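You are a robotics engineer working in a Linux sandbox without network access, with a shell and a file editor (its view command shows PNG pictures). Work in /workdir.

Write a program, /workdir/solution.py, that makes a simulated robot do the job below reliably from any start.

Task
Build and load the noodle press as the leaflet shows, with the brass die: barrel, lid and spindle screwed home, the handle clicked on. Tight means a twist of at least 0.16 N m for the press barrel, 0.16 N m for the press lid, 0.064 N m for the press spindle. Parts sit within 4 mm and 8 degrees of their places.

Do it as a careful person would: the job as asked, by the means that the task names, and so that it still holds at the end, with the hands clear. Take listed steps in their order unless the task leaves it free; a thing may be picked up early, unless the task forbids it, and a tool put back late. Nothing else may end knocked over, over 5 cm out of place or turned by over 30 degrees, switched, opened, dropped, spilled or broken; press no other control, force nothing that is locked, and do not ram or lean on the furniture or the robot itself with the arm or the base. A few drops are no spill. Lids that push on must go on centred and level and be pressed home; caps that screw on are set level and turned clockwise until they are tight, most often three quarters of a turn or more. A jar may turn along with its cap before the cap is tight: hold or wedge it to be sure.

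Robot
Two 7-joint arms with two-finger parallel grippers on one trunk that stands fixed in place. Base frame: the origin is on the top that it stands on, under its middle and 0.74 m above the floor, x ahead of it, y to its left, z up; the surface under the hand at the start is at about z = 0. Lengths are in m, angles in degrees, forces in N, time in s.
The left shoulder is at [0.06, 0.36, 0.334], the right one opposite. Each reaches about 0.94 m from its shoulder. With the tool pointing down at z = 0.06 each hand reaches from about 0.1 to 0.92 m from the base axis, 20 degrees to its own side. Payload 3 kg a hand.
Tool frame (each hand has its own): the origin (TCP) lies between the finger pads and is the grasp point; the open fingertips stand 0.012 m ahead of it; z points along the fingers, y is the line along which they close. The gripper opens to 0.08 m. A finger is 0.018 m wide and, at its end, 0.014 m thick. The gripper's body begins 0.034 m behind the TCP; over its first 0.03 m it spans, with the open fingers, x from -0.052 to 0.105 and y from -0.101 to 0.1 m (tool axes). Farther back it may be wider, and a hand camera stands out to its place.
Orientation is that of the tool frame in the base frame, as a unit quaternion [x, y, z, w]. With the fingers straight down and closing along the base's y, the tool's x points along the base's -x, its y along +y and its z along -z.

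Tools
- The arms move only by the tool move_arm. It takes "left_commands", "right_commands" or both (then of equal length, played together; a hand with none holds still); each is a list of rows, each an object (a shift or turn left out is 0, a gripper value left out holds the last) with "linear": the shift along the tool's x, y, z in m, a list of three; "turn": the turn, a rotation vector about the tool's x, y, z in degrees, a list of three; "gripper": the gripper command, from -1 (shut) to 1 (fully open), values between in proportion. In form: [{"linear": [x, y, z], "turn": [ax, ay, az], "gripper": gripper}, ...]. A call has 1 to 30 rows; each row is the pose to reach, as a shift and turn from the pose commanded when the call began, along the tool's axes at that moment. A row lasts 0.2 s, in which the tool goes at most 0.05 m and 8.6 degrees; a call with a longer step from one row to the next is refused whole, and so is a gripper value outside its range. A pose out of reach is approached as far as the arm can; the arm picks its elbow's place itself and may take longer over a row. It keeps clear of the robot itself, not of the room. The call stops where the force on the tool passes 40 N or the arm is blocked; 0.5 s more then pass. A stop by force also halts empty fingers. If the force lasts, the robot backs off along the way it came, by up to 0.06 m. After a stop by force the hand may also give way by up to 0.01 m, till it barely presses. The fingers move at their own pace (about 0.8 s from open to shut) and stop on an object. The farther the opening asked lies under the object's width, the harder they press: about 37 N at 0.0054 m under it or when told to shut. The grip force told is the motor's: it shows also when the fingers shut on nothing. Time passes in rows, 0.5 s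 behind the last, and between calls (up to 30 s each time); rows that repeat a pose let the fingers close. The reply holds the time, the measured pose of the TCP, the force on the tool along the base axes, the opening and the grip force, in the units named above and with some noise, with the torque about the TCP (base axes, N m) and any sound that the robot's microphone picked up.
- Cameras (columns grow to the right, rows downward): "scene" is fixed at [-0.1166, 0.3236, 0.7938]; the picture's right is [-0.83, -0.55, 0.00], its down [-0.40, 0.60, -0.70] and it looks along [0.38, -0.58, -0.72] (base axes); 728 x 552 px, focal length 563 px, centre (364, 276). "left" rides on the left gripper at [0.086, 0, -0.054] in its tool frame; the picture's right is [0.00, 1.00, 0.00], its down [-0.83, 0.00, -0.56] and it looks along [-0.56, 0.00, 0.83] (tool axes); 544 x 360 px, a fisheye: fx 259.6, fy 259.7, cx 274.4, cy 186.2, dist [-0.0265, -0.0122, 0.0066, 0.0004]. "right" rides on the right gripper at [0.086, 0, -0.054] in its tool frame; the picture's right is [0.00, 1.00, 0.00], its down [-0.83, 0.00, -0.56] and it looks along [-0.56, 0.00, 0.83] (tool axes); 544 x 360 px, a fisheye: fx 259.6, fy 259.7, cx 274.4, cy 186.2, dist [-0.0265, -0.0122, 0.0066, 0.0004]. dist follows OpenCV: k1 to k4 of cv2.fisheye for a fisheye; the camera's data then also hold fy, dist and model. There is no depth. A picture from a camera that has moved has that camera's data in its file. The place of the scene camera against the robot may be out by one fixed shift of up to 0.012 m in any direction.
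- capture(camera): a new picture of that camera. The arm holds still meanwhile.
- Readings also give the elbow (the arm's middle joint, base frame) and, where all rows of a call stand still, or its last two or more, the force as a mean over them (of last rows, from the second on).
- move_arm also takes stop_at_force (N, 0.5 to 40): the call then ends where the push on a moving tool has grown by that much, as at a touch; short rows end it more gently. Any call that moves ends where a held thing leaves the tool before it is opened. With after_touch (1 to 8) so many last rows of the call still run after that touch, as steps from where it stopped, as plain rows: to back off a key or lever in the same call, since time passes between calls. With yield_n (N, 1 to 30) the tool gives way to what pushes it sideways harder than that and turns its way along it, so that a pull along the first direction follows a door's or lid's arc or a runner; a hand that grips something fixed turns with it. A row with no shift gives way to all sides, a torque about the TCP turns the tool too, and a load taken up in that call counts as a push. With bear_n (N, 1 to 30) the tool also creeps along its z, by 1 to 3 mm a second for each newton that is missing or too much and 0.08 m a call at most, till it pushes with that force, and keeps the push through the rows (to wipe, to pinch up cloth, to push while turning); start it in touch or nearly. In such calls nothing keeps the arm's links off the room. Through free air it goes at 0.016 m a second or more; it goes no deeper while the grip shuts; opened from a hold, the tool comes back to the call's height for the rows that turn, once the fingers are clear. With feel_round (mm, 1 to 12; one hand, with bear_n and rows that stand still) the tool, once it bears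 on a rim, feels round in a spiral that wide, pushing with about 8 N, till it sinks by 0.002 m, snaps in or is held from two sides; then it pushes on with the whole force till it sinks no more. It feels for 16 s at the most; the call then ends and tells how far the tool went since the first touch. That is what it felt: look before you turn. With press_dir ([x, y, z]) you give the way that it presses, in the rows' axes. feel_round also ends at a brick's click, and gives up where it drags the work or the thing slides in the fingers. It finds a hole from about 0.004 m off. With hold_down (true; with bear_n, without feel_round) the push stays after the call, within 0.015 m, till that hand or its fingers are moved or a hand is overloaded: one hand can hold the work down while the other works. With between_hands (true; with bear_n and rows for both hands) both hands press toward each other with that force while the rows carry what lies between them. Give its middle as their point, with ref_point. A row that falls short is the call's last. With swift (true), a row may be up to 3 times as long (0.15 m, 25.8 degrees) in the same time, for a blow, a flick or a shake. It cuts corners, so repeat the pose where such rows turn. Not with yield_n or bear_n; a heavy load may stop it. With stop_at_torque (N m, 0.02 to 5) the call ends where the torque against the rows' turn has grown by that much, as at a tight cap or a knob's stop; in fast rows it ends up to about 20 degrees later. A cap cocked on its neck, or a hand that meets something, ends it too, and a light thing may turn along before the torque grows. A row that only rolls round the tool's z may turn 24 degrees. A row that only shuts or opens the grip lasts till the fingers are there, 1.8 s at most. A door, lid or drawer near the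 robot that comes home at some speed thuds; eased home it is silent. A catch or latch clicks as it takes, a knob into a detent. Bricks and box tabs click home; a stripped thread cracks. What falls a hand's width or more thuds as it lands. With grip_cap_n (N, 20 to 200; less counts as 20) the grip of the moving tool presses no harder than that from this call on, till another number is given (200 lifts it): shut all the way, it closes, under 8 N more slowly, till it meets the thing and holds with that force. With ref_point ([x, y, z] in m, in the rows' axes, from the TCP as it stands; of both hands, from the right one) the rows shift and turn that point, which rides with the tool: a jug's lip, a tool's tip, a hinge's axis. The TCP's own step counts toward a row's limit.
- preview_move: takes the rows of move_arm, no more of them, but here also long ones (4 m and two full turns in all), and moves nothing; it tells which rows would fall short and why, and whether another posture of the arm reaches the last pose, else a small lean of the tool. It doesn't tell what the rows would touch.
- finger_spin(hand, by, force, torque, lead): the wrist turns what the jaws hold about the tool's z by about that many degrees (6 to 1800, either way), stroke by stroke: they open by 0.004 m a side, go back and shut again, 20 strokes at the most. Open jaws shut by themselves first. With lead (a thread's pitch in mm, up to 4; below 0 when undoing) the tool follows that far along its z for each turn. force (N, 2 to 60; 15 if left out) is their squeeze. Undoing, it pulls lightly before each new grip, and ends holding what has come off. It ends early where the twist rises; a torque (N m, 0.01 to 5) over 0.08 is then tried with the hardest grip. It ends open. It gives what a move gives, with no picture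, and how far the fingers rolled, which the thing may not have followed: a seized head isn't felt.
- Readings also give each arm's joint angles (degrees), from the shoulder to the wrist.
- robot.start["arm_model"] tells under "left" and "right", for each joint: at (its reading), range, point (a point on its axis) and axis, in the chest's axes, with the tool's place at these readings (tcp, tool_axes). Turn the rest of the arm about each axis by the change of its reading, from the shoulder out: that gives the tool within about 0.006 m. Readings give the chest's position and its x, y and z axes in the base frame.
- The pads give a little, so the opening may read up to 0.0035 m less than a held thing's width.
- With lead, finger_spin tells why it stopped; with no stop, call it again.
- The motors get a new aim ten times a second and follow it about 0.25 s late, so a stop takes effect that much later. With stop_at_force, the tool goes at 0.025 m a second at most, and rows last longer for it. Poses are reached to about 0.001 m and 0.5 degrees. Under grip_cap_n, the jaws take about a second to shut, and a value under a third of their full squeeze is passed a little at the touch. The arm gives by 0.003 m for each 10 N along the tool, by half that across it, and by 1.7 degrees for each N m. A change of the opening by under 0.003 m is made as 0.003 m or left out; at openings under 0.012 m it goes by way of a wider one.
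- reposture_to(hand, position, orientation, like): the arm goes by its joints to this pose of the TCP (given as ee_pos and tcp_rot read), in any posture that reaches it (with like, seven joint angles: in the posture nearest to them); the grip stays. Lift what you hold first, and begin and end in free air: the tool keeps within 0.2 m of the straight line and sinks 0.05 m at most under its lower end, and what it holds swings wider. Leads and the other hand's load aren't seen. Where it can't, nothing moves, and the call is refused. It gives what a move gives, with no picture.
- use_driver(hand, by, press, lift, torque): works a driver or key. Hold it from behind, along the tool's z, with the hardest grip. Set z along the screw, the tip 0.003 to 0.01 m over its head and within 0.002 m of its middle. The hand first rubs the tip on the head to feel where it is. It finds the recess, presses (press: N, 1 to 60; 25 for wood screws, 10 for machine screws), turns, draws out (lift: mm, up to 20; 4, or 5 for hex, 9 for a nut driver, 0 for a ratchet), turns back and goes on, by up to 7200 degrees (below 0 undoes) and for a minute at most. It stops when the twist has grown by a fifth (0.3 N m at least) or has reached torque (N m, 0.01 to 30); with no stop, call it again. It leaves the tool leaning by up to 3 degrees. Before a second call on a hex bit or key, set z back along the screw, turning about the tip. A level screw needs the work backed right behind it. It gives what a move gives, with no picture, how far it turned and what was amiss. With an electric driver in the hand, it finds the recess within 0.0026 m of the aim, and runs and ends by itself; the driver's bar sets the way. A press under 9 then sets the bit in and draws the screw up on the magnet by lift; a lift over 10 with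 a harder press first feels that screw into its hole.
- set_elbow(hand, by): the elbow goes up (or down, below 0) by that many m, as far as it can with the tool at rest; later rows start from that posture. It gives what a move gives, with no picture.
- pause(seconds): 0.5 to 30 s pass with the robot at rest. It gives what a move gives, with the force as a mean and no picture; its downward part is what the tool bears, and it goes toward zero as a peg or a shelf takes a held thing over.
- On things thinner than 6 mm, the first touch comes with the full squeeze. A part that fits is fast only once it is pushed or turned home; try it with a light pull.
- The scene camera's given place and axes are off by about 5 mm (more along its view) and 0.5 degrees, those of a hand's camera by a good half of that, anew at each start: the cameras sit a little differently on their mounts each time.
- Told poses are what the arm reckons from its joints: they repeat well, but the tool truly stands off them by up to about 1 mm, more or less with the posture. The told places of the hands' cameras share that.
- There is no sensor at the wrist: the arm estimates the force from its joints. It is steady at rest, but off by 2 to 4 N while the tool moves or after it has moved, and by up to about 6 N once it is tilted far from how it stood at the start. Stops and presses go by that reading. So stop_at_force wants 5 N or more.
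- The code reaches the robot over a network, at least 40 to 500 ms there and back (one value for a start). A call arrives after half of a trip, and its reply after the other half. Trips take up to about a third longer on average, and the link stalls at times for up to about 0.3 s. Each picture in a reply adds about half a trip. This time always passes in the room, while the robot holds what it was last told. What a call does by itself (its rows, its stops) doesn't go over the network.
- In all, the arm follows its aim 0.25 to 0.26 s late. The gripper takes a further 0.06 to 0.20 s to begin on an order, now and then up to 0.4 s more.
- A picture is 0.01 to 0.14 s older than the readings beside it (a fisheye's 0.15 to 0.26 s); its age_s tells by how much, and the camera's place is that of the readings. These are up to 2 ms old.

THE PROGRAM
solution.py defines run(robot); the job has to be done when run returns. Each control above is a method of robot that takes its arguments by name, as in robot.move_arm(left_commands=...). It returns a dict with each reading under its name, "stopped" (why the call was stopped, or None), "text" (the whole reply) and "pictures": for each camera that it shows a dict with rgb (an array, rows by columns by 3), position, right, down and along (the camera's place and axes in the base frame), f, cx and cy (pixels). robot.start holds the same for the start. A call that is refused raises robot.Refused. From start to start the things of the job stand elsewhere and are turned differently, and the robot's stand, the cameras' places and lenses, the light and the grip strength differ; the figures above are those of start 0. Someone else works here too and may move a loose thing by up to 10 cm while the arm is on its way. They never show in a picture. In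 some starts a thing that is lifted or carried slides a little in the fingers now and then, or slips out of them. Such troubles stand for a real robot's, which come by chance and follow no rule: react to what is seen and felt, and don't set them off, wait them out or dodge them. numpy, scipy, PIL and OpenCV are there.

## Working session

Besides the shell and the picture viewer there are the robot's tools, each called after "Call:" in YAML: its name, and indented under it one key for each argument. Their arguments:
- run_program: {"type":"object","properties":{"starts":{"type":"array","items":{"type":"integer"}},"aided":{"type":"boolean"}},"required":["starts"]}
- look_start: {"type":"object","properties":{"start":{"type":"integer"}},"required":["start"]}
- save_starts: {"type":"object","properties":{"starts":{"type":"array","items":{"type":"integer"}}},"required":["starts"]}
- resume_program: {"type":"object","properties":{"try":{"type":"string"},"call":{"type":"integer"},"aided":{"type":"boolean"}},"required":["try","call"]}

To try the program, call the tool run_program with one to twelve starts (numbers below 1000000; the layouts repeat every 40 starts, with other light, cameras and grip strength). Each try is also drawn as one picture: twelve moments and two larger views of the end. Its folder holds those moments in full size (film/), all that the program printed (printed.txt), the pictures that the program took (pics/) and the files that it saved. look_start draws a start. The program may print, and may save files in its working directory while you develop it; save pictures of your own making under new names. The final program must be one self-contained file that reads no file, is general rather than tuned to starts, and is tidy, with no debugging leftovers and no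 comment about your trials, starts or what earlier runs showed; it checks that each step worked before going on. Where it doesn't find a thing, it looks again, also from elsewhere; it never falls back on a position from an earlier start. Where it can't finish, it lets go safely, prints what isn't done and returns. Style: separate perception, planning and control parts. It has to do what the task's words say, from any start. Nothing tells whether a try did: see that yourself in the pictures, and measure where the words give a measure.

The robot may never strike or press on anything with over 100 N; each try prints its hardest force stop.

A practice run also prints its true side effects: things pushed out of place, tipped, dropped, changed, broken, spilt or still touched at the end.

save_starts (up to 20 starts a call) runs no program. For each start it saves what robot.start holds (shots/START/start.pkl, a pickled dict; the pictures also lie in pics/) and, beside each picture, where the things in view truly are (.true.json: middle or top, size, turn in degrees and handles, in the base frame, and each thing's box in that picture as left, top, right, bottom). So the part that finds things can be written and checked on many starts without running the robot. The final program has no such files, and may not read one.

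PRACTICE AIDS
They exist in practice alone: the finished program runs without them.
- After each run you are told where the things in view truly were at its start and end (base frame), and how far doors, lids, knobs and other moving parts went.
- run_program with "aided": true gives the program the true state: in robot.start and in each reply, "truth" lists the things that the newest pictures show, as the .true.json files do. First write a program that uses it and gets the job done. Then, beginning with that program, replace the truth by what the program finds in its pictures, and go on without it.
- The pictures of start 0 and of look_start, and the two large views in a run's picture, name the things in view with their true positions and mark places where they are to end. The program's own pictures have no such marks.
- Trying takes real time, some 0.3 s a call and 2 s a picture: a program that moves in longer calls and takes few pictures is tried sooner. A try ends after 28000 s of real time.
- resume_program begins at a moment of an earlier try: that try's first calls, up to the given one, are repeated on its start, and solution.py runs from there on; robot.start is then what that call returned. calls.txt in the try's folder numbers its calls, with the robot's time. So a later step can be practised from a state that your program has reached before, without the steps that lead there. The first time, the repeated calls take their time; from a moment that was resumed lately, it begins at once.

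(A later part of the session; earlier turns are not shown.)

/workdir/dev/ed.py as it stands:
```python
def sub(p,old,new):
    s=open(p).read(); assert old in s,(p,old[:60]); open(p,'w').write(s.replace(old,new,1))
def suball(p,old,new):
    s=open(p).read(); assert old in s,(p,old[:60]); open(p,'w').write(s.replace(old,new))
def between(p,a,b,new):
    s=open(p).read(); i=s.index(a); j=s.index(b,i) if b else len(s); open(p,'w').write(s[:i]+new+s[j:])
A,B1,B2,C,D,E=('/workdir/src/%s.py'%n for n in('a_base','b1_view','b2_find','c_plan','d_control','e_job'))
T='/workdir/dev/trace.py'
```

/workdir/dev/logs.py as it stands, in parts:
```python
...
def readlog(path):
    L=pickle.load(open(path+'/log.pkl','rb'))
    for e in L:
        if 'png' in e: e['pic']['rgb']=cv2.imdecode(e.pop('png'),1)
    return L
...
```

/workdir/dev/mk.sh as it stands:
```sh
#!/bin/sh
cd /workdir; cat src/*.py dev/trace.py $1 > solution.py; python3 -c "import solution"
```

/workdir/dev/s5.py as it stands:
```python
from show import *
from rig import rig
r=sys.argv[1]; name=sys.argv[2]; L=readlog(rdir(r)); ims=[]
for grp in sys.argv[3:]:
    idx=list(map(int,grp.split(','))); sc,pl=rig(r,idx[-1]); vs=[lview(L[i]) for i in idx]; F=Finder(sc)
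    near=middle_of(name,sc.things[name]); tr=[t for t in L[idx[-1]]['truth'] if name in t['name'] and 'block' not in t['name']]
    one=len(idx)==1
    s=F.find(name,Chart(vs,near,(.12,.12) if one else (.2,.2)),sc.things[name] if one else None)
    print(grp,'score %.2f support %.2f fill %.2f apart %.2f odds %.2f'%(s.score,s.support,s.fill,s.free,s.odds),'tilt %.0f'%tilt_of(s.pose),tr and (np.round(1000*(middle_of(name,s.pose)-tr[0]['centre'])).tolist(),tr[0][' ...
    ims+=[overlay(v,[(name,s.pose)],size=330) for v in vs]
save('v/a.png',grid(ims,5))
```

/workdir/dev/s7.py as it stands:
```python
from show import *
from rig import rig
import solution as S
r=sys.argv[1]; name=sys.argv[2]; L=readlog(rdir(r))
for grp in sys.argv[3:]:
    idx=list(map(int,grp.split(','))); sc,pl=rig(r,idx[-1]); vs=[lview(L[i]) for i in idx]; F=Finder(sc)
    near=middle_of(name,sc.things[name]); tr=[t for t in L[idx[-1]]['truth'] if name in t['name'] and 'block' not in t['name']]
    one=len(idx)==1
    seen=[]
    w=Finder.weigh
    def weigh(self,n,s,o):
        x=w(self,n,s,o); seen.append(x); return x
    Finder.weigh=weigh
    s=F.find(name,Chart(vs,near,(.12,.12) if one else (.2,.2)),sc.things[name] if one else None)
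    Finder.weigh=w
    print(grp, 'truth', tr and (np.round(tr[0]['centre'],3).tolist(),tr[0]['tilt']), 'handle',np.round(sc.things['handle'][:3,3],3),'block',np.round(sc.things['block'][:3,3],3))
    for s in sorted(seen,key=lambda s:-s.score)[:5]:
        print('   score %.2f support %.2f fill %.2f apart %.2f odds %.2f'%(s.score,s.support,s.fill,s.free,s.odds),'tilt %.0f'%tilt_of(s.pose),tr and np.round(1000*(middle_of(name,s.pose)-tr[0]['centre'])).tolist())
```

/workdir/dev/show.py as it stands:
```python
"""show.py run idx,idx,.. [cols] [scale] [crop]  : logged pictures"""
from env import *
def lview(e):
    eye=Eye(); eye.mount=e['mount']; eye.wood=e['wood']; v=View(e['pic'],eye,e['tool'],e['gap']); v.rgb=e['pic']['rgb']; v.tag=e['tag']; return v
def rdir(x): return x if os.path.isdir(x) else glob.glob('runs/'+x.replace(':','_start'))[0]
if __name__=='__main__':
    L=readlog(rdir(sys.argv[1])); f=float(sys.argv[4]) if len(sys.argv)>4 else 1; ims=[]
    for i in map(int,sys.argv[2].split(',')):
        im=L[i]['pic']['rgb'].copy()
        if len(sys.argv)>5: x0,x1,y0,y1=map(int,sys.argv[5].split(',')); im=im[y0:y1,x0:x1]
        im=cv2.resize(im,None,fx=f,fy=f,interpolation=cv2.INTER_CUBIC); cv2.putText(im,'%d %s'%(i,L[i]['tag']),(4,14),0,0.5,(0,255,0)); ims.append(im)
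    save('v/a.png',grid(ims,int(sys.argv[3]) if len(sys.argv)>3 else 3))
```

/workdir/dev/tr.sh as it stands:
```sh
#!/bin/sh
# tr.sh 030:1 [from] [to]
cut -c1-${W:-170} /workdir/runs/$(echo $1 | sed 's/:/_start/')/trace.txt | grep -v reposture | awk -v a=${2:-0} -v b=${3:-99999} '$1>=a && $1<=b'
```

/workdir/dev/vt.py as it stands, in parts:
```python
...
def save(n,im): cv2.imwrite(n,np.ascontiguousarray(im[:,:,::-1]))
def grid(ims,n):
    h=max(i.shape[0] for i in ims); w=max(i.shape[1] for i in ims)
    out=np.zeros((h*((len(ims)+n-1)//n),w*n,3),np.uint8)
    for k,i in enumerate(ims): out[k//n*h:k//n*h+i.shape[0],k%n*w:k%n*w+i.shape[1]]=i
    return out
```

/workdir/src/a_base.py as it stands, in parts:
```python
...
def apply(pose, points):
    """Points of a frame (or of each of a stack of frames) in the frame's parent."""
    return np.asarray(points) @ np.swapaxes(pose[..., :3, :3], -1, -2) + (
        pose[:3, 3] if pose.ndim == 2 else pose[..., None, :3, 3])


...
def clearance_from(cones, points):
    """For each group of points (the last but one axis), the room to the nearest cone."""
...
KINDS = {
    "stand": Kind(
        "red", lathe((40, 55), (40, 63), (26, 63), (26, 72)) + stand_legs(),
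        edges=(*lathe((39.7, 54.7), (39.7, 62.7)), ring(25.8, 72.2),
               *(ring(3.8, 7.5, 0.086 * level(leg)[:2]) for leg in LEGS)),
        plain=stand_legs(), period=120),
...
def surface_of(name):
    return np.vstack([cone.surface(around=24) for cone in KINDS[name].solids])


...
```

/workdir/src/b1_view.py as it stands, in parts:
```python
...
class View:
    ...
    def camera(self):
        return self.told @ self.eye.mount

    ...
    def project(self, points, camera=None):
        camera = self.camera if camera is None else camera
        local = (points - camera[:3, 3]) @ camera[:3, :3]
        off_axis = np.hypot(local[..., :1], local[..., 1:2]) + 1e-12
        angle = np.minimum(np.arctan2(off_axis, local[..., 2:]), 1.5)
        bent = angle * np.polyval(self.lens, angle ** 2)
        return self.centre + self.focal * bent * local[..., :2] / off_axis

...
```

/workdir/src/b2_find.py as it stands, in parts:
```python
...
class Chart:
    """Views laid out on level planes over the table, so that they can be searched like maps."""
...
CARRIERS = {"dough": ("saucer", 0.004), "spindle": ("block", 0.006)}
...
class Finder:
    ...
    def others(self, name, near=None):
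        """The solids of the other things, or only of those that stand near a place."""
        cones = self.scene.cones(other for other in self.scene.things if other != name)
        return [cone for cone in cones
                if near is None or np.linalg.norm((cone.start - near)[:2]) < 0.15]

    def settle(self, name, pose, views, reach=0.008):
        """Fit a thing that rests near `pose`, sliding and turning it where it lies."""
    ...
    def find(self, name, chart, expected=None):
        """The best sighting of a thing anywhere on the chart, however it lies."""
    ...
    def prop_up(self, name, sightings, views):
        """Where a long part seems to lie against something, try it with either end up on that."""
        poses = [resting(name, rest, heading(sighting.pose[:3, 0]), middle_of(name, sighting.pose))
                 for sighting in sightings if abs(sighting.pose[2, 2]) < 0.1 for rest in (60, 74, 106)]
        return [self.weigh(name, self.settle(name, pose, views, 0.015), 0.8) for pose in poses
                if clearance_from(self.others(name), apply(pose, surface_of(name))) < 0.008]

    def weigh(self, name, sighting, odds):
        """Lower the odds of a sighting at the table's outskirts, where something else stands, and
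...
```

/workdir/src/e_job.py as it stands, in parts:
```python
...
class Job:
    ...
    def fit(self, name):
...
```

```bash
cd /workdir && python3 dev/s5.py 050:13 spindle 57,58 >/dev/null; cp v/a.png v/b.png; python3 dev/show.py 050:13 57,58 2 1.0; python3 - <<'EOF'
import sys; sys.path.insert(0,'dev')
from show import *
L=readlog(rdir('050:13'))
for t in L[58]['truth']: print(t['name'],np.round(t['centre'],3),t.get('tilt'),t.get('yaw'))
print({k:np.round(v[:3,3],3).tolist() for k,v in L[58]['things'].items()})
EOF
```

```text
brass vermicelli die [ 0.31  -0.06   0.074] 0 84.0
rice dough roll [ 0.31  -0.058  0.111] 0 77.0
press piston [ 0.31  -0.06   0.153] 0 166.0
press barrel [ 0.31  -0.06   0.108] 0 -165.0
press lid [ 0.31  -0.06   0.162] 0 38.0
press spindle [ 0.443 -0.241  0.028] 62 -96.0
press handle [ 0.307 -0.448  0.012] 0 56.0
spindle block [ 0.446 -0.191  0.015] 0 116.0
leaflet [ 0.656 -0.12   0.133] 0 -95.0
{'stand': [0.31, -0.061, 0.0], 'saucer': [0.394, 0.237, 0.0], 'block': [0.442, -0.232, 0.0], 'die': [0.31, -0.061, 0.067], 'barrel': [0.31, -0.061, 0.062], 'dough': [0.31, -0.061, 0.081], 'piston': [0.31, -0.061, 0.141], 'lid': [0.31, -0.061, 0.143], 'spindle': [0.439, -0.321, 0.006], 'handle': [0.307, -0.449, 0.0]}
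```

View /workdir/v/a.png

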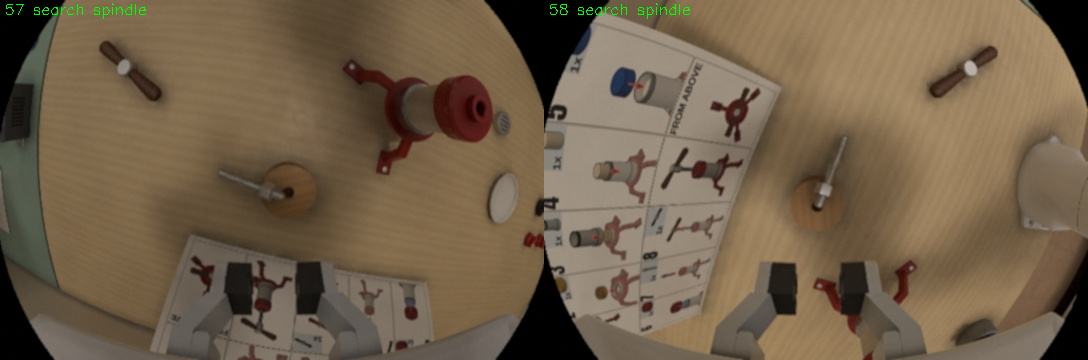

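```bash
cd /workdir && cat > /tmp/e1.py <<'EOF'
exec(open('/workdir/dev/ed.py').read())
sub(B2,'''        return [self.weigh(name, self.settle(name, pose, views, 0.015), 0.8) for pose in poses
                if clearance_from(self.others(name), apply(pose, surface_of(name))) < 0.008]
''','''        fits = [self.weigh(name, self.settle(name, pose, views, 0.015), 0.8) for pose in poses
                if clearance_from(self.others(name), apply(pose, surface_of(name))) < 0.008]
        return [fit for fit in fits if fit.score > 2 * KINDS[name].least]
''')
EOF
python3 /tmp/e1.py; dev/mk.sh; python3 - <<'EOF'
p='/workdir/dev/s5.py'; s=open(p).read()
s=s.replace("    s=F.find(name,Chart(vs,near,(.12,.12) if one else (.2,.2)),sc.things[name] if one else None)","""    ch=Chart(vs,near,(.12,.12) if one else (.2,.2))
    if name in CARRIERS:
        c=CARRIERS[name][0]; x=F.find(c,ch,sc.things[c])
        if x.score>.08: sc.things[c]=x.pose
    s=F.find(name,ch,sc.things[name] if one else None)""")
open(p,'w').write(s)
EOF
python3 dev/s5.py 050:13 spindle 47,48 50,51 55 56 57,58 60,61 65,66
```

```text
47,48 score 0.25 support 0.46 fill 0.84 apart 0.90 odds 0.80 tilt 62 ([2.0, -2.0, 0.0], 61)
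50,51 score 0.44 support 0.62 fill 0.95 apart 0.97 odds 0.80 tilt 63 ([-0.0, 1.0, -0.0], 61)
55 score 0.41 support 0.57 fill 0.92 apart 0.99 odds 0.80 tilt 63 ([1.0, 2.0, 0.0], 61)
56 score 0.31 support 0.48 fill 0.82 apart 0.99 odds 0.80 tilt 61 ([0.0, 3.0, 2.0], 61)
57,58 score 0.25 support 0.49 fill 0.95 apart 0.81 odds 0.80 tilt 63 ([2.0, -1.0, 0.0], 62)
60,61 score 0.26 support 0.50 fill 0.92 apart 0.84 odds 0.80 tilt 61 ([1.0, -1.0, 1.0], 61)
65,66 score 0.27 support 0.51 fill 0.94 apart 0.84 odds 0.80 tilt 62 ([1.0, -0.0, 1.0], 61)
```

Call:
run_program:
  starts: [13,48,7]
  aided: true

```text
start 13: the program ran to its end; ended at 898 s after 367 calls; force stops 0; side effects: none; picture: runs/056_start13/film.png
truly, at the start (base frame, m): brass vermicelli die middle [0.286, 0.091, 0.007], turned 99.0 degrees; rice dough roll middle [0.394, 0.238, 0.034], turned 93.0 degrees; press piston middle [0.442, 0.075, 0.012], turned 166.0 degrees; press barrel middle [0.411, -0.113, 0.027], turned 33.0 degrees; press lid middle [0.224, -0.275, 0.019], turned -35.0 degrees; press spindle middle [0.442, -0.246, 0.056], turned -66.0 degrees; press handle middle [0.249, -0.407, 0.012], turned 57.0 degrees; leaflet middle [0.656, -0.12, 0.133], turned -95.0 degrees; spindle block middle [0.442, -0.246, 0.015], turned 114.0 degrees
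truly, at the end (base frame, m): press barrel middle [0.31, -0.06, 0.108], turned -164.0 degrees; press lid middle [0.31, -0.06, 0.162], turned -22.0 degrees; press spindle middle [0.31, -0.06, 0.217], turned 13.0 degrees; press handle middle [0.31, -0.06, 0.264], turned 90.0 degrees
The press is built and loaded.

start 48: the program ran to its end; ended at 1497 s after 711 calls; force stops 0; side effects: none; picture: runs/056_start48/film.png
truly, at the start (base frame, m): brass vermicelli die middle [0.313, -0.268, 0.007], turned -30.0 degrees; rice dough roll middle [0.454, 0.144, 0.034], turned 81.0 degrees; press piston middle [0.453, -0.429, 0.012], turned 105.0 degrees; press barrel middle [0.296, -0.036, 0.03], turned 56.0 degrees; press lid middle [0.222, -0.165, 0.019], turned -20.0 degrees; press spindle middle [0.467, -0.249, 0.056], turned -51.0 degrees; press handle middle [0.199, -0.569, 0.012], turned 32.0 degrees; leaflet middle [0.651, -0.276, 0.133], turned -95.0 degrees; spindle block middle [0.467, -0.249, 0.015], turned 129.0 degrees; dough saucer middle [0.454, 0.144, 0.007], turned 81.0 degrees; steel ribbon die middle [0.26, 0.08, 0.007], turned -90.0 degrees
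truly, at the end (base frame, m): press barrel middle [0.31, -0.16, 0.108], turned 30.0 degrees; press lid middle [0.31, -0.16, 0.162], turned -80.0 degrees; press spindle middle [0.31, -0.16, 0.217], turned -52.0 degrees; press handle middle [0.31, -0.16, 0.264], turned -90.0 degrees
Trying again, as the fingers did not get hold of the die.
Trying again, as the spindle has slid down between the fingers.
Trying again, as the handle slipped out of the fingers.
Trying again, as the handle does not go into its place.
Trying again, as the handle does not go into its place.
Trying again, as the handle does not go into its place.
Trying again, as the handle slipped out of the fingers.
Trying again, as the right arm did not get through: stopped in row 18 (right hand): the arm was blocked (arm near the robot's body); the commanded pose is now the measured one.
The press is built and loaded.

start 7: the program ran to its end; ended at 862 s after 326 calls; force stops 0; side effects: none; picture: runs/056_start7/film.png
truly, at the start (base frame, m): brass vermicelli die middle [0.386, 0.185, 0.007], turned 150.0 degrees; rice dough roll middle [0.432, 0.32, 0.034], turned 101.0 degrees; press piston middle [0.46, -0.081, 0.012], turned 78.0 degrees; press barrel middle [0.421, 0.085, 0.027], turned -123.0 degrees; press lid middle [0.182, 0.016, 0.019], turned -143.0 degrees; press spindle middle [0.364, -0.039, 0.056], turned -94.0 degrees; press handle middle [0.246, -0.138, 0.012], turned -47.0 degrees; leaflet middle [0.653, 0.163, 0.133], turned -88.0 degrees; spindle block middle [0.364, -0.039, 0.015], turned 86.0 degrees; dough saucer middle [0.432, 0.32, 0.007], turned 101.0 degrees; steel ribbon die middle [0.26, 0.38, 0.007], turned -90.0 degrees
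truly, at the end (base frame, m): press barrel middle [0.31, 0.14, 0.108], turned -45.0 degrees; press lid middle [0.31, 0.14, 0.162], turned 155.0 degrees; press spindle middle [0.31, 0.14, 0.217], turned -15.0 degrees; press handle middle [0.31, 0.14, 0.264], turned -90.0 degrees
The press is built and loaded.
```

```bash
cd /workdir && W=200 dev/tr.sh 056:48 | awk '/FIT spindle/{p=1} p' | head -150
```

```text
 674.7 FIT spindle
 674.7  plan spindle left press lean 0->0 open 0.038 cost 1.5 cpu 0.2
 679.4  see 50 block 0.10 True err [0.9, -1.5, 0.0] tilt 0/0
 679.4  see 50 spindle 0.43 True err [0.9, -1.6, 0.0] tilt 0/0 yaw -21/-51.0
 679.4  plan spindle left press lean 0->0 open 0.038 cost 1.5 cpu 0.2
 682.1  see 51 block 0.10 True err [0.7, -1.8, 0.0] tilt 0/0
 682.1  see 51 spindle 0.41 True err [0.8, -2.0, 0.0] tilt 0/0 yaw -20/-51.0
 691.3  gripped 52 0.37/1.00 moved [-0.6, 0.0, 0.0] 0.0 deg err [0.9, -2.6, 0.0] tilt 0/1 yaw -20/-51.0 gap 0.0195 
 693.1 TROUBLE the spindle has slid down between the fingers
 693.1 RECOVER spindle [0.468, -0.251, 0.127]
 705.6   feel False to 0.0392 at [279.7, 190.3, 39.4] part z -0.0146 [-3.3, 1.3, 0.9]
 716.7  see 54 block 0.00 False (not in view)
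 716.7  see 54 spindle 0.31 True err [2.4, -2.0, 0.2] tilt 87/87 yaw 1/-87.0
 716.7  plan spindle left press lean 45->42 open 0.038 cost 3.1 cpu 0.4
 723.1  see 55 block 0.00 False (not in view)
 723.1  see 55 spindle 0.35 True err [2.3, -2.7, 0.2] tilt 87/87 yaw 2/-87.0
 731.6  gripped 56 0.29/1.00 moved [0.4, 0.0, 0.4] 0.0 deg err [0.8, -2.1, 0.2] tilt 87/87 yaw 2/-87.0 gap 0.0220 
 739.5  slide 57 0.54 [-0.5, 0.0, 0.4] 0.1 deg err [0.4, 0.3, 2.6] tilt 0/2 yaw 30/-60.0 (before err [0.0, 0.9, 2.6] tilt 0/2 yaw 30/-60.0)
 739.5  hanging 57 0.38/1.00 moved [-3.5, -1.4, 2.5] 3.3 deg err [0.4, -0.7, 3.0] tilt 3/2 yaw 30/-60.0 gap 0.0220 (before err [0.0, 0.9, 2.6] tilt 0/2 yaw 30/-60.0)
 742.7   feel True to 0.2523 at [307.0, -154.8, 262.2] part z 0.1827 [-1.6, 4.9, 5.0]
 749.2   orbit [312.4, -162.6, 180.2] [-3.1, 9.1, 2.6]
 751.1   feel True to 0.2657 at [315.4, -163.3, 259.7] part z 0.1802 [-2.9, 9.0, 0.6]
 799.3    finger_spin   464.0
 801.3    elbow [-6.0, 38.0, 79.0, 115.0, -42.0, 64.0, -132.0] -> [33.0, 12.0, 32.0, 118.0, -8.0, 53.0, -155.0]
 801.3   spin left False [310.6, -160.8, 253.3]
 838.5    finger_spin   464.0
 839.4    elbow [30.0, 13.0, 36.0, 118.0, -10.0, 53.0, -77.0] -> [30.0, 13.0, 36.0, 118.0, -10.0, 53.0, -77.0]
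 839.4   spin left False [309.2, -160.2, 248.0]
 854.3    finger_spin the twist at the wrist rose to the torque asked for  42.0
 855.3    elbow [30.0, 13.0, 36.0, 118.0, -9.0, 52.0, -73.0] -> [30.0, 13.0, 36.0, 118.0, -9.0, 52.0, -73.0]
 855.3   spin left True [310.1, -159.6, 247.5]
 857.9  on_press 58 0.54/0.82 moved [-0.0, -0.0, -0.3] 7.2 deg err [0.8, -1.0, 0.3] tilt 0/0 yaw 37/-52.0 gap 0.0357 
 857.9 FIT handle
 857.9  plan handle right press lean 30->30 open 0.044 cost 4.3 cpu 0.1
 876.9  see 59 handle 0.62 True err [1.4, 0.8, -0.5] tilt 0/0 yaw 32/32.0
 888.7  gripped 60 0.36/1.00 moved [-0.2, 0.0, -0.1] 0.0 deg err [0.5, 1.1, -0.5] tilt 0/0 yaw 32/32.0 gap 0.0251 
 892.7    move_arm stopped in row 6 (right hand): the held thing left the tool; the commanded   
 896.1 TROUBLE the handle slipped out of the fingers
 896.1 RECOVER handle [0.212, -0.569, 0.106]
 914.9  see 62 handle 0.62 True err [1.3, 0.4, -1.5] tilt 0/90 yaw 32/32.0
 914.9  plan handle right press lean 15->15 open 0.044 cost 2.1 cpu 0.2
 921.4  see 63 handle 0.56 True err [1.3, 0.6, -1.5] tilt 0/90 yaw 32/32.0
 930.4  gripped 64 0.35/1.00 moved [0.8, 0.0, 0.2] 0.0 deg err [0.5, 0.4, -1.5] tilt 0/90 yaw 32/32.0 gap 0.0229 
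 938.7  slide 65 0.40 [0.1, -0.0, 0.2] 0.5 deg err [-0.0, 1.0, -2.3] tilt 1/90 yaw 90/90.0 (before err [-0.0, 1.0, -2.2] tilt 0/90 yaw 90/90.0)
 943.3   feel True to 0.2658 at [311.6, -159.9, 283.7] part z 0.2659 [1.3, 0.9, 0.3]
 960.3   round [0.0, 0.5, 0.0] [311.6, -159.4, 283.7] part z 0.2659 [-3.6, 4.2, 9.3]
 962.0  slide 66 0.39 [0.1, 0.0, 0.2] 0.8 deg err [0.0, 1.1, -1.9] tilt 1/90 yaw 90/90.0 (before err [0.0, 1.2, -1.8] tilt 0/90 yaw 90/90.0)
 967.8   feel True to 0.2658 at [312.7, -160.0, 283.8] part z 0.2660 [0.1, 1.6, 1.6]
 969.4  slide 67 0.42 [0.1, 0.0, 0.2] 0.8 deg err [-0.7, 0.8, -2.2] tilt 1/90 yaw 90/90.0 (before err [-0.7, 0.8, -2.1] tilt 0/90 yaw 90/90.0)
 974.0   feel True to 0.2658 at [309.3, -160.2, 284.2] part z 0.2664 [-0.2, 0.9, 0.6]
 975.6  slide 68 0.44 [0.0, 0.0, 0.1] 0.3 deg err [-0.2, 1.0, -1.5] tilt 0/90 yaw 90/90.0 (before err [-0.2, 1.0, -1.4] tilt 0/90 yaw 90/90.0)
 981.8   feel True to 0.2658 at [312.4, -159.0, 283.8] part z 0.2660 [0.5, 0.9, 0.4]
 983.4  slide 69 0.39 [0.1, 0.0, 0.2] 0.7 deg err [-0.1, 1.2, -2.2] tilt 1/90 yaw 90/90.0 (before err [-0.1, 1.2, -2.1] tilt 0/90 yaw 90/90.0)
 988.0   feel True to 0.2658 at [310.2, -161.9, 283.7] part z 0.2659 [0.5, 1.5, 1.1]
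 989.7  slide 70 0.42 [0.2, 0.0, 0.2] 0.6 deg err [0.2, 1.3, -2.1] tilt 1/90 yaw 90/90.0 (before err [0.2, 1.4, -2.0] tilt 0/90 yaw 90/90.0)
 994.5   feel True to 0.2658 at [310.4, -158.4, 283.7] part z 0.2659 [0.5, 1.7, 1.1]
 996.2  slide 71 0.42 [0.1, -0.0, 0.2] 0.4 deg err [-0.3, 1.4, -2.6] tilt 0/90 yaw 90/90.0 (before err [-0.3, 1.4, -2.5] tilt 0/90 yaw 90/90.0)
1000.9   feel True to 0.2658 at [312.2, -161.7, 283.8] part z 0.2660 [0.2, 0.6, 1.1]
1002.5  slide 72 0.38 [0.0, -0.0, 0.1] 0.1 deg err [-0.3, 1.4, -2.0] tilt 0/90 yaw 90/90.0 (before err [-0.3, 1.4, -1.9] tilt 0/90 yaw 90/90.0)
1007.0   feel True to 0.2658 at [314.2, -158.6, 283.7] part z 0.2659 [0.2, 1.0, 0.4]
1008.6  slide 73 0.40 [0.1, -0.0, 0.2] 0.7 deg err [-0.4, 1.3, -2.0] tilt 1/90 yaw 90/90.0 (before err [-0.4, 1.3, -1.8] tilt 0/90 yaw 90/90.0)
1013.4   feel True to 0.2658 at [308.2, -161.7, 284.2] part z 0.2664 [0.1, 0.9, 0.0]
1015.0  slide 74 0.40 [0.1, 0.0, 0.1] 0.4 deg err [-0.1, 1.4, -1.7] tilt 0/90 yaw 90/90.0 (before err [-0.1, 1.5, -1.6] tilt 0/90 yaw 90/90.0)
1019.6   feel True to 0.2658 at [311.4, -157.1, 283.9] part z 0.2661 [-0.4, 0.0, 1.9]
1021.3  slide 75 0.43 [0.0, 0.0, 0.2] 0.5 deg err [0.1, 0.5, -1.6] tilt 0/90 yaw 90/90.0 (before err [0.1, 0.5, -1.4] tilt 0/90 yaw 90/90.0)
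1028.7   feel True to 0.2658 at [310.9, -163.6, 283.7] part z 0.2659 [-0.2, 1.0, 0.6]
1030.3  slide 76 0.42 [0.1, 0.0, 0.1] 0.6 deg err [-0.4, 0.7, -2.0] tilt 1/90 yaw 90/90.0 (before err [-0.4, 0.8, -1.9] tilt 0/90 yaw 90/90.0)
1035.0   feel True to 0.2658 at [308.1, -158.7, 284.0] part z 0.2662 [0.6, 0.1, 0.9]
1036.6  slide 77 0.43 [0.1, 0.0, 0.2] 0.5 deg err [0.0, 0.6, -2.2] tilt 0/90 yaw 90/90.0 (before err [0.0, 0.6, -2.0] tilt 0/90 yaw 90/90.0)
1042.5   feel True to 0.2658 at [314.4, -162.5, 283.8] part z 0.2660 [0.8, 1.5, 1.3]
1044.1  slide 78 0.40 [0.1, -0.0, 0.2] 0.7 deg err [-0.3, 0.7, -1.5] tilt 1/90 yaw 90/90.0 (before err [-0.3, 0.7, -1.3] tilt 0/90 yaw 90/90.0)
1044.1 TROUBLE the handle does not go into its place
1044.1 RECOVER handle [0.314, -0.163, 0.301]
1055.4   feel True to 0.0178 at [237.6, -627.7, 17.9] part z 0.0001 [-0.1, 0.9, -0.5]
1067.5  see 80 handle 0.63 True err [1.9, 1.2, -1.5] tilt 0/88 yaw 32/32.0
1067.5  plan handle right press lean 15->15 open 0.044 cost 2.1 cpu 0.1
1073.8  see 81 handle 0.55 True err [1.2, 0.9, -1.5] tilt 0/88 yaw 32/32.0
1082.9  gripped 82 0.39/1.00 moved [0.6, -0.0, 0.2] 0.0 deg err [-0.2, 0.5, -1.5] tilt 0/90 yaw 32/32.0 gap 0.0229 
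1091.1  slide 83 0.48 [0.0, 0.0, 0.1] 0.3 deg err [-0.6, 0.9, -1.9] tilt 0/90 yaw 90/90.0 (before err [-0.6, 0.9, -1.8] tilt 0/90 yaw 90/90.0)
1097.0   feel True to 0.2658 at [311.2, -160.9, 283.6] part z 0.2658 [0.1, 1.6, 1.1]
1114.0   round [-0.1, 0.9, -0.1] [311.1, -160.0, 283.5] part z 0.2657 [0.5, 3.0, 6.2]
1115.6  slide 84 0.45 [0.1, 0.0, 0.1] 0.3 deg err [-0.1, 0.9, -2.1] tilt 0/90 yaw 90/90.0 (before err [-0.1, 1.0, -2.0] tilt 0/90 yaw 90/90.0)
1121.6   feel True to 0.2658 at [313.1, -160.7, 283.7] part z 0.2659 [-0.7, 0.7, 1.7]
1123.3  slide 85 0.45 [0.1, 0.0, 0.1] 0.5 deg err [-0.2, 0.8, -1.7] tilt 0/90 yaw 90/90.0 (before err [-0.2, 0.8, -1.7] tilt 0/90 yaw 90/90.0)
1130.8   feel True to 0.2658 at [309.9, -160.8, 283.7] part z 0.2659 [1.0, 1.0, 0.0]
1132.4  slide 86 0.47 [0.1, 0.0, 0.2] 0.8 deg err [-0.7, 0.9, -1.7] tilt 1/90 yaw 90/90.0 (before err [-0.7, 0.9, -1.5] tilt 1/90 yaw 90/90.0)
1138.3   feel True to 0.2658 at [312.2, -158.8, 283.7] part z 0.2659 [-0.4, 0.0, 0.7]
1139.9  slide 87 0.45 [0.1, 0.0, 0.1] 0.4 deg err [-0.8, 1.2, -1.7] tilt 0/90 yaw 90/90.0 (before err [-0.8, 1.2, -1.7] tilt 0/90 yaw 90/90.0)
1146.0   feel True to 0.2658 at [310.1, -161.7, 283.5] part z 0.2657 [0.4, 0.9, 1.4]
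1147.7  slide 88 0.46 [0.1, 0.0, 0.1] 0.5 deg err [-0.1, 1.4, -2.2] tilt 1/90 yaw 90/90.0 (before err [-0.1, 1.4, -2.1] tilt 0/90 yaw 90/90.0)
1153.8   feel True to 0.2658 at [309.9, -159.4, 284.1] part z 0.2663 [0.0, 0.6, 0.5]
1155.4  slide 89 0.46 [0.1, 0.0, 0.1] 0.5 deg err [-0.6, 1.0, -2.1] tilt 1/90 yaw 90/90.0 (before err [-0.6, 1.0, -2.0] tilt 0/90 yaw 90/90.0)
1162.8   feel True to 0.2658 at [312.3, -162.0, 283.8] part z 0.2660 [0.5, 0.8, 1.4]
1164.5  slide 90 0.45 [0.1, 0.0, 0.1] 0.7 deg err [0.0, 1.5, -1.9] tilt 1/90 yaw 90/90.0 (before err [0.0, 1.5, -1.8] tilt 0/90 yaw 90/90.0)
1170.7   feel True to 0.2658 at [313.5, -158.6, 283.5] part z 0.2657 [-0.1, 0.5, 1.4]
1172.3  slide 91 0.44 [0.1, 0.0, 0.1] 0.4 deg err [-0.5, 1.5, -2.0] tilt 0/90 yaw 90/90.0 (before err [-0.5, 1.5, -1.9] tilt 0/90 yaw 90/90.0)
1177.0   feel True to 0.2658 at [308.3, -162.4, 283.9] part z 0.2661 [0.3, 0.4, 0.3]
1178.6  slide 92 0.46 [0.1, 0.0, 0.2] 0.7 deg err [-0.0, 0.8, -2.1] tilt 1/90 yaw 90/90.0 (before err [-0.0, 0.8, -2.0] tilt 0/90 yaw 90/90.0)
1183.2   feel True to 0.2658 at [311.2, -158.0, 283.7] part z 0.2659 [0.3, 0.6, 2.1]
1184.9  slide 93 0.45 [0.1, 0.0, 0.1] 0.5 deg err [-0.1, 0.9, -1.5] tilt 1/90 yaw 90/90.0 (before err [-0.1, 0.9, -1.4] tilt 0/90 yaw 90/90.0)
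1192.2   feel True to 0.2658 at [310.8, -163.6, 283.7] part z 0.2659 [0.4, 1.0, 1.1]
1193.8  slide 94 0.45 [0.1, 0.0, 0.1] 0.6 deg err [-0.6, 1.2, -2.1] tilt 1/91 yaw 90/90.0 (before err [-0.6, 1.2, -2.0] tilt 0/91 yaw 90/90.0)
1198.2   feel True to 0.2658 at [308.5, -159.7, 284.1] part z 0.2663 [1.1, -0.1, 0.6]
1199.8  slide 95 0.43 [0.1, 0.0, 0.1] 0.5 deg err [0.0, 1.0, -1.9] tilt 1/91 yaw 90/90.0 (before err [0.0, 1.0, -1.8] tilt 0/91 yaw 90/90.0)
1204.5   feel True to 0.2658 at [314.0, -163.0, 283.4] part z 0.2656 [0.1, 0.8, 1.3]
1206.1  slide 96 0.46 [0.1, -0.0, 0.1] 0.5 deg err [-0.4, 1.6, -1.8] tilt 1/91 yaw 90/90.0 (before err [-0.4, 1.6, -1.7] tilt 0/91 yaw 90/90.0)
1206.1 TROUBLE the handle does not go into its place
1206.1 RECOVER handle [0.314, -0.163, 0.301]
1217.2   feel False to 0.0178 at [232.6, -628.6, 18.2] part z 0.0004 [-1.1, 0.6, -0.1]
1229.5  see 98 handle 0.64 True err [1.6, 0.4, -1.5] tilt 0/88 yaw 32/32.0
1229.5  plan handle right press lean 15->15 open 0.044 cost 2.2 cpu 0.2
1236.0  see 99 handle 0.56 True err [1.3, 0.4, -1.5] tilt 0/88 yaw 32/32.0
1247.8  gripped 100 0.37/1.00 moved [0.6, 0.0, 0.2] 0.0 deg err [0.5, 0.6, -1.5] tilt 0/90 yaw 32/32.0 gap 0.0229 
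1256.0  slide 101 0.42 [0.0, -0.0, 0.2] 0.8 deg err [-0.3, 1.5, -2.2] tilt 1/90 yaw 90/90.0 (before err [-0.3, 1.4, -2.0] tilt 0/90 yaw 90/90.0)
1263.5   feel True to 0.2660 at [311.5, -160.7, 283.5] part z 0.2655 [-0.3, 0.6, 1.1]
1280.8   round [-0.2, -0.2, -0.1] [311.3, -160.9, 283.4] part z 0.2654 [1.3, 1.4, 9.5]
1282.4  slide 102 0.42 [-0.0, 0.0, 0.2] 0.7 deg err [-0.5, 1.0, -2.4] tilt 0/90 yaw 91/91.0 (before err [-0.5, 0.8, -2.2] tilt 0/90 yaw 91/91.0)
1290.0   feel True to 0.2660 at [312.5, -160.3, 283.7] part z 0.2657 [-0.4, 1.8, 0.0]
1291.7  slide 103 0.41 [0.0, 0.0, 0.1] 0.6 deg err [-0.6, 1.4, -2.0] tilt 1/90 yaw 90/90.0 (before err [-0.6, 1.3, -1.9] tilt 0/90 yaw 90/90.0)
1296.4   feel True to 0.2660 at [309.4, -160.0, 284.1] part z 0.2661 [0.7, 0.9, 1.6]
1298.0  slide 104 0.41 [0.0, 0.0, 0.2] 0.7 deg err [-0.9, 0.6, -2.0] tilt 1/90 yaw 90/90.0 (before err [-0.9, 0.5, -1.8] tilt 0/90 yaw 90/90.0)
1305.4   feel True to 0.2660 at [311.8, -159.2, 283.8] part z 0.2658 [-0.6, 0.6, 0.9]
1307.0  slide 105 0.45 [-0.0, 0.0, 0.2] 0.7 deg err [-0.5, 0.6, -2.6] tilt 1/90 yaw 90/90.0 (before err [-0.5, 0.5, -2.4] tilt 0/90 yaw 90/90.0)
1314.4   feel True to 0.2660 at [310.5, -162.2, 283.7] part z 0.2657 [-0.9, 0.3, 1.3]
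1316.0  slide 106 0.41 [0.0, 0.0, 0.2] 0.7 deg err [-0.5, 1.2, -2.0] tilt 1/90 yaw 90/90.0 (before err [-0.5, 1.2, -1.8] tilt 0/90 yaw 90/90.0)
1322.1   feel True to 0.2660 at [310.4, -159.5, 283.7] part z 0.2657 [-0.5, 0.8, 0.5]
1323.7  slide 107 0.41 [0.0, -0.0, 0.2] 0.7 deg err [0.1, 1.0, -2.0] tilt 1/90 yaw 90/90.0 (before err [0.1, 0.9, -1.9] tilt 0/90 yaw 90/90.0)
1329.8   feel True to 0.2660 at [312.0, -162.1, 283.7] part z 0.2657 [-0.3, 0.4, 1.6]
1331.4  slide 108 0.42 [0.1, 0.0, 0.1] 0.8 deg err [-0.6, 1.2, -2.0] tilt 1/91 yaw 90/90.0 (before err [-0.6, 1.1, -1.9] tilt 0/91 yaw 90/90.0)
1336.0   feel True to 0.2660 at [313.8, -159.7, 283.7] part z 0.2657 [-0.7, 0.9, 0.7]
1337.7  slide 109 0.43 [-0.0, 0.0, 0.1] 0.6 deg err [-0.2, 1.4, -1.8] tilt 1/91 yaw 90/90.0 (before err [-0.2, 1.3, -1.7] tilt 0/91 yaw 90/90.0)
1342.3   feel True to 0.2660 at [308.7, -162.6, 284.1] part z 0.2661 [0.2, 0.0, 0.8]
1344.0  slide 110 0.40 [-0.0, 0.0, 0.1] 0.6 deg err [-0.9, 0.7, -2.4] tilt 1/91 yaw 90/90.0 (before err [-0.9, 0.6, -2.3] tilt 0/91 yaw 90/90.0)
1350.2   feel True to 0.2660 at [310.8, -157.3, 283.5] part z 0.2655 [-0.5, -0.1, 0.7]
1351.8  slide 111 0.42 [-0.0, 0.0, 0.1] 0.6 deg err [-0.2, 0.9, -1.9] tilt 1/90 yaw 90/90.0 (before err [-0.2, 0.8, -1.8] tilt 0/90 yaw 90/90.0)
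1356.5   feel True to 0.2660 at [310.3, -163.9, 283.6] part z 0.2656 [-0.4, 1.6, 0.4]
1358.2  slide 112 0.44 [0.0, 0.0, 0.2] 0.8 deg err [-0.5, 0.8, -2.1] tilt 1/90 yaw 90/90.0 (before err [-0.5, 0.7, -1.9] tilt 0/90 yaw 90/90.0)
1362.8   feel True to 0.2660 at [308.1, -159.0, 284.0] part z 0.2660 [-0.8, 0.3, 1.4]
1364.5  slide 113 0.42 [0.0, 0.0, 0.2] 0.9 deg err [-0.0, 0.5, -1.9] tilt 1/90 yaw 90/90.0 (before err [-0.0, 0.4, -1.7] tilt 0/90 yaw 90/90.0)
1369.2   feel True to 0.2660 at [313.7, -162.6, 283.7] part z 0.2657 [0.5, 1.5, 1.5]
1370.8  slide 114 0.42 [0.1, 0.0, 0.2] 0.9 deg err [-0.7, 1.6, -2.7] tilt 1/90 yaw 90/90.0 (before err [-0.7, 1.5, -2.5] tilt 0/90 yaw 90/90.0)
1370.8 TROUBLE the handle does not go into its place
1370.8 RECOVER handle [0.313, -0.163, 0.301]
1377.3    move_arm stopped in row 21 (right hand): the held thing left the tool; the commanded thud 
1380.7 TROUBLE the handle slipped out of the fingers
1380.7 RECOVER handle [0.232, -0.629, 0.13]
1399.0  see 116 handle 0.65 True err [0.8, 0.1, -0.5] tilt 0/0 yaw 32/32.0
1399.0  plan handle right press lean 15->15 open 0.044 cost 3.2 cpu 0.1
1404.5    move_arm stopped in row 18 (right hand): the arm was blocked (arm near the robot's b  
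1404.5 TROUBLE the right arm did not get through: stopped in row 18 (right hand): the arm was blocked (arm near the robot's body); the commanded pose is no
```

```bash
cd /workdir && cat dev/show.py | head -60; python3 dev/s7.py 056:48 handle 61,62 63 79,80 81 59 2>&1 | cut -c1-150
```

```text
"""show.py run idx,idx,.. [cols] [scale] [crop]  : logged pictures"""
from env import *
def lview(e):
    eye=Eye(); eye.mount=e['mount']; eye.wood=e['wood']; v=View(e['pic'],eye,e['tool'],e['gap']); v.rgb=e['pic']['rgb']; v.tag=e['tag']; return v
def rdir(x): return x if os.path.isdir(x) else glob.glob('runs/'+x.replace(':','_start'))[0]
if __name__=='__main__':
    L=readlog(rdir(sys.argv[1])); f=float(sys.argv[4]) if len(sys.argv)>4 else 1; ims=[]
    for i in map(int,sys.argv[2].split(',')):
        im=L[i]['pic']['rgb'].copy()
        if len(sys.argv)>5: x0,x1,y0,y1=map(int,sys.argv[5].split(',')); im=im[y0:y1,x0:x1]
        im=cv2.resize(im,None,fx=f,fy=f,interpolation=cv2.INTER_CUBIC); cv2.putText(im,'%d %s'%(i,L[i]['tag']),(4,14),0,0.5,(0,255,0)); ims.append(im)
    save('v/a.png',grid(ims,int(sys.argv[3]) if len(sys.argv)>3 else 3))
61,62 truth ([0.236, -0.628, 0.013], 90) handle [ 0.2   -0.568  0.   ] block [ 0.468 -0.251  0.   ]
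   score 0.62 support 0.70 fill 0.90 apart 0.99 odds 1.00 tilt 0 [1.0, 0.0, -1.0]
   score 0.52 support 0.69 fill 0.90 apart 1.00 odds 0.85 tilt 90 [1.0, 1.0, 0.0]
   score 0.48 support 0.63 fill 0.90 apart 0.99 odds 0.85 tilt 180 [1.0, 1.0, -1.0]
   score 0.48 support 0.63 fill 0.90 apart 0.99 odds 0.85 tilt 90 [2.0, -1.0, 0.0]
63 truth ([0.236, -0.628, 0.013], 90) handle [ 0.237 -0.628  0.   ] block [ 0.468 -0.251  0.   ]
   score 0.56 support 0.58 fill 0.89 apart 0.99 odds 1.10 tilt 0 [1.0, 1.0, -1.0]
   score 0.51 support 0.58 fill 0.89 apart 0.99 odds 1.00 tilt 0 [1.0, 1.0, -1.0]
   score 0.47 support 0.63 fill 0.89 apart 0.99 odds 0.85 tilt 90 [1.0, 1.0, 0.0]
   score 0.43 support 0.58 fill 0.89 apart 0.99 odds 0.85 tilt 90 [2.0, -0.0, 0.0]
   score 0.37 support 0.50 fill 0.89 apart 0.99 odds 0.85 tilt 180 [1.0, 1.0, -1.0]
79,80 truth ([0.236, -0.629, 0.013], 88) handle [ 0.237 -0.627  0.   ] block [ 0.468 -0.251  0.   ]
   score 0.63 support 0.71 fill 0.91 apart 0.99 odds 1.00 tilt 0 [2.0, 1.0, -1.0]
   score 0.55 support 0.73 fill 0.90 apart 0.99 odds 0.85 tilt 90 [1.0, 2.0, 0.0]
   score 0.50 support 0.66 fill 0.91 apart 1.00 odds 0.85 tilt 180 [2.0, 1.0, -1.0]
   score 0.50 support 0.65 fill 0.91 apart 0.99 odds 0.85 tilt 90 [2.0, 0.0, 0.0]
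   score 0.09 support 0.23 fill 0.46 apart 0.92 odds 1.00 tilt 0 [77.0, 43.0, -1.0]
81 truth ([0.236, -0.629, 0.013], 88) handle [ 0.238 -0.628  0.   ] block [ 0.468 -0.251  0.   ]
   score 0.55 support 0.58 fill 0.87 apart 0.99 odds 1.10 tilt 0 [1.0, 1.0, -1.0]
   score 0.50 support 0.58 fill 0.87 apart 0.99 odds 1.00 tilt 0 [1.0, 1.0, -1.0]
   score 0.48 support 0.66 fill 0.87 apart 0.99 odds 0.85 tilt 90 [1.0, 2.0, 0.0]
   score 0.43 support 0.59 fill 0.87 apart 0.99 odds 0.85 tilt 90 [2.0, 0.0, 0.0]
   score 0.36 support 0.52 fill 0.87 apart 0.97 odds 0.85 tilt 180 [4.0, 3.0, -1.0]
59 truth ([0.199, -0.569, 0.012], 0) handle [ 0.199 -0.569  0.   ] block [ 0.468 -0.251  0.   ]
   score 0.61 support 0.68 fill 0.85 apart 0.99 odds 1.10 tilt 0 [1.0, 1.0, -0.0]
   score 0.56 support 0.67 fill 0.85 apart 0.99 odds 1.00 tilt 0 [1.0, 1.0, -1.0]
   score 0.43 support 0.60 fill 0.85 apart 0.99 odds 0.85 tilt 180 [1.0, 1.0, 0.0]
   score 0.42 support 0.60 fill 0.85 apart 0.99 odds 0.85 tilt 90 [1.0, 2.0, 1.0]
   score 0.41 support 0.58 fill 0.85 apart 0.99 odds 0.85 tilt 90 [2.0, -0.0, 1.0]
```

```bash
cd /workdir && python3 - <<'EOF'
import sys; sys.path.insert(0,'dev')
from show import *
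L=readlog(rdir('056:48')); ims=[]
for i in (59,60,61,62,63,64,65,79,80,81,115,116):
    v=lview(L[i]); t=[t for t in L[i]['truth'] if 'handle' in t['name']][0]
    c=v.project(np.array([t['centre']]))[0].round().astype(int); rgb=cv2.imdecode(L[i]['png'],1)
    h=int(0.075*v.focal[0]/np.linalg.norm(v.camera[:3,3]-t['centre']))
    p=cv2.copyMakeBorder(rgb,300,300,300,300,cv2.BORDER_CONSTANT)
    im=cv2.resize(p[c[1]+300-h:c[1]+300+h,c[0]+300-h:c[0]+300+h],(300,300),interpolation=cv2.INTER_CUBIC)
    im=np.clip(im*1.5,0,255).astype(np.uint8)
    cv2.putText(im,'%d tilt %s'%(i,t['tilt']),(5,15),0,.5,(0,255,0)); ims.append(im)
save('v/a.png',grid(ims,4))
EOF
```

```text
Traceback (most recent call last):
  File "<stdin>", line 6, in <module>
KeyError: 'png'
```

View /workdir/v/a.png

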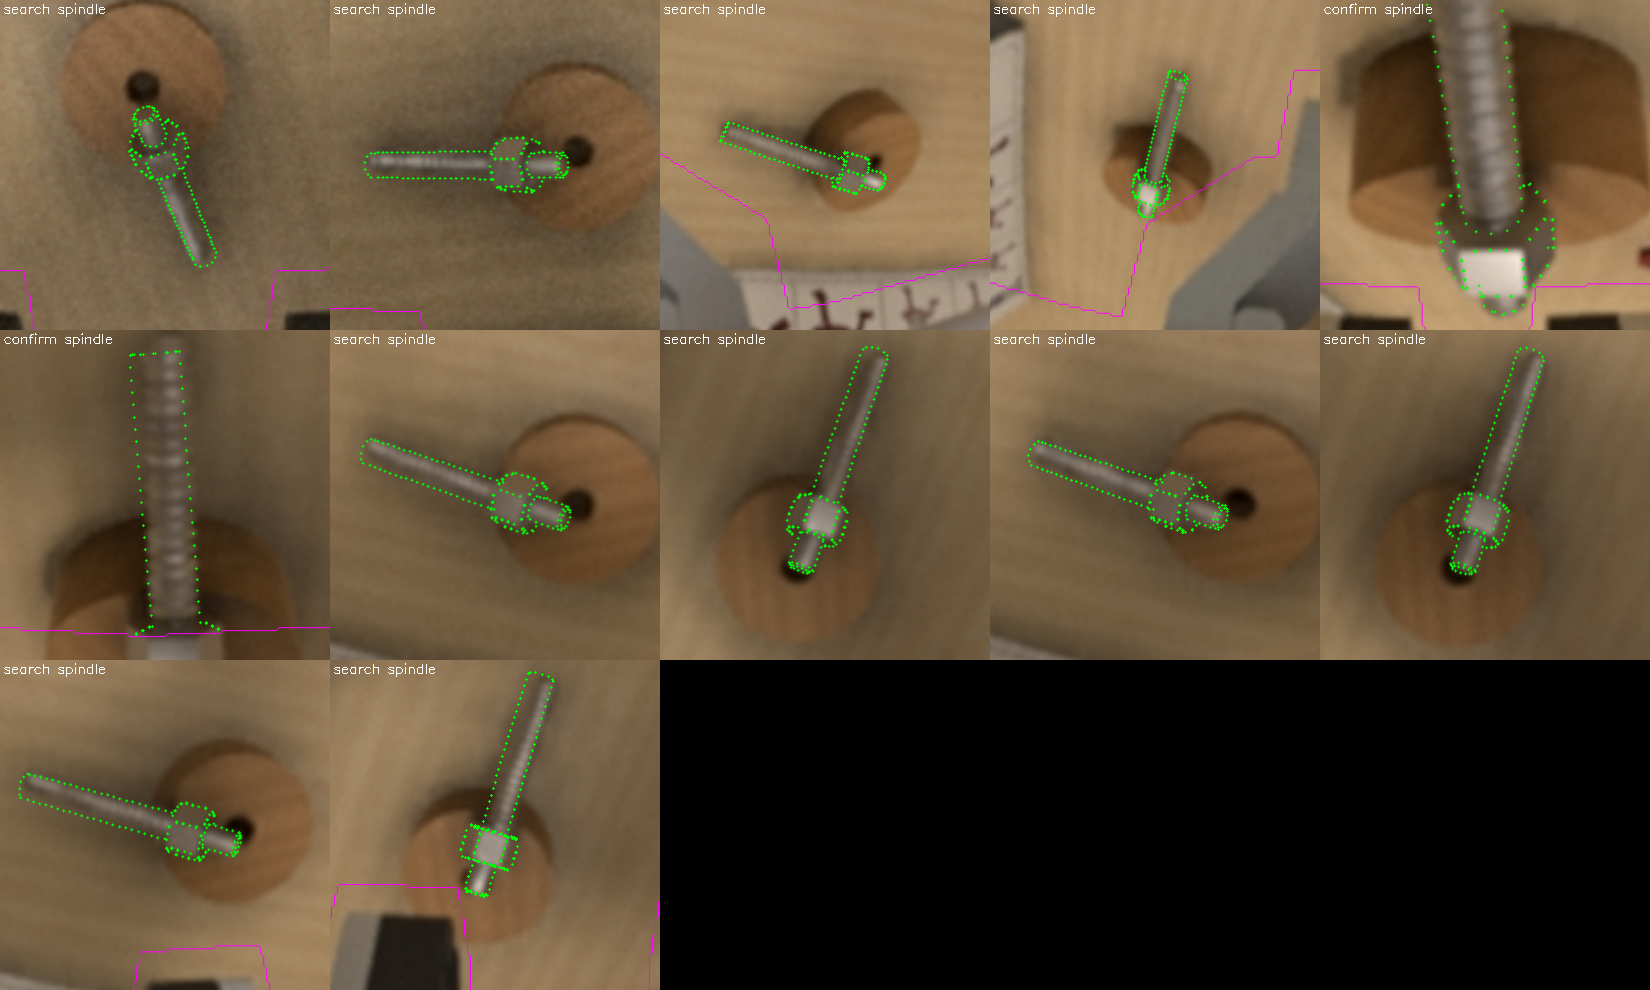

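```bash
cd /workdir && cat > dev/crop.py <<'EOF'
from show import *
L=readlog(rdir(sys.argv[1])); ims=[]; name=sys.argv[2]; half=float(sys.argv[4]) if len(sys.argv)>4 else 0.06
for i in map(int,sys.argv[3].split(',')):
    v=lview(L[i]); t=[t for t in L[i]['truth'] if name in t['name']][0]
    c=v.project(np.array([t['centre']]))[0].round().astype(int); rgb=v.rgb
    h=int(half*v.focal[0]/np.linalg.norm(v.camera[:3,3]-t['centre']))
    p=cv2.copyMakeBorder(rgb,300,300,300,300,cv2.BORDER_CONSTANT)
    im=cv2.resize(p[c[1]+300-h:c[1]+300+h,c[0]+300-h:c[0]+300+h],(260,260),interpolation=cv2.INTER_CUBIC)
    im=np.clip(im*1.4,0,255).astype(np.uint8)
    cv2.putText(im,'%d tilt %s'%(i,t['tilt']),(5,15),0,.5,(0,255,0)); ims.append(im)
save('v/a.png',grid(ims,4))
EOF
python3 dev/crop.py 056:48 handle 59,60,61,62,63,64,65,79,80,81,115,116 0.045
```

```text
(no output)
```

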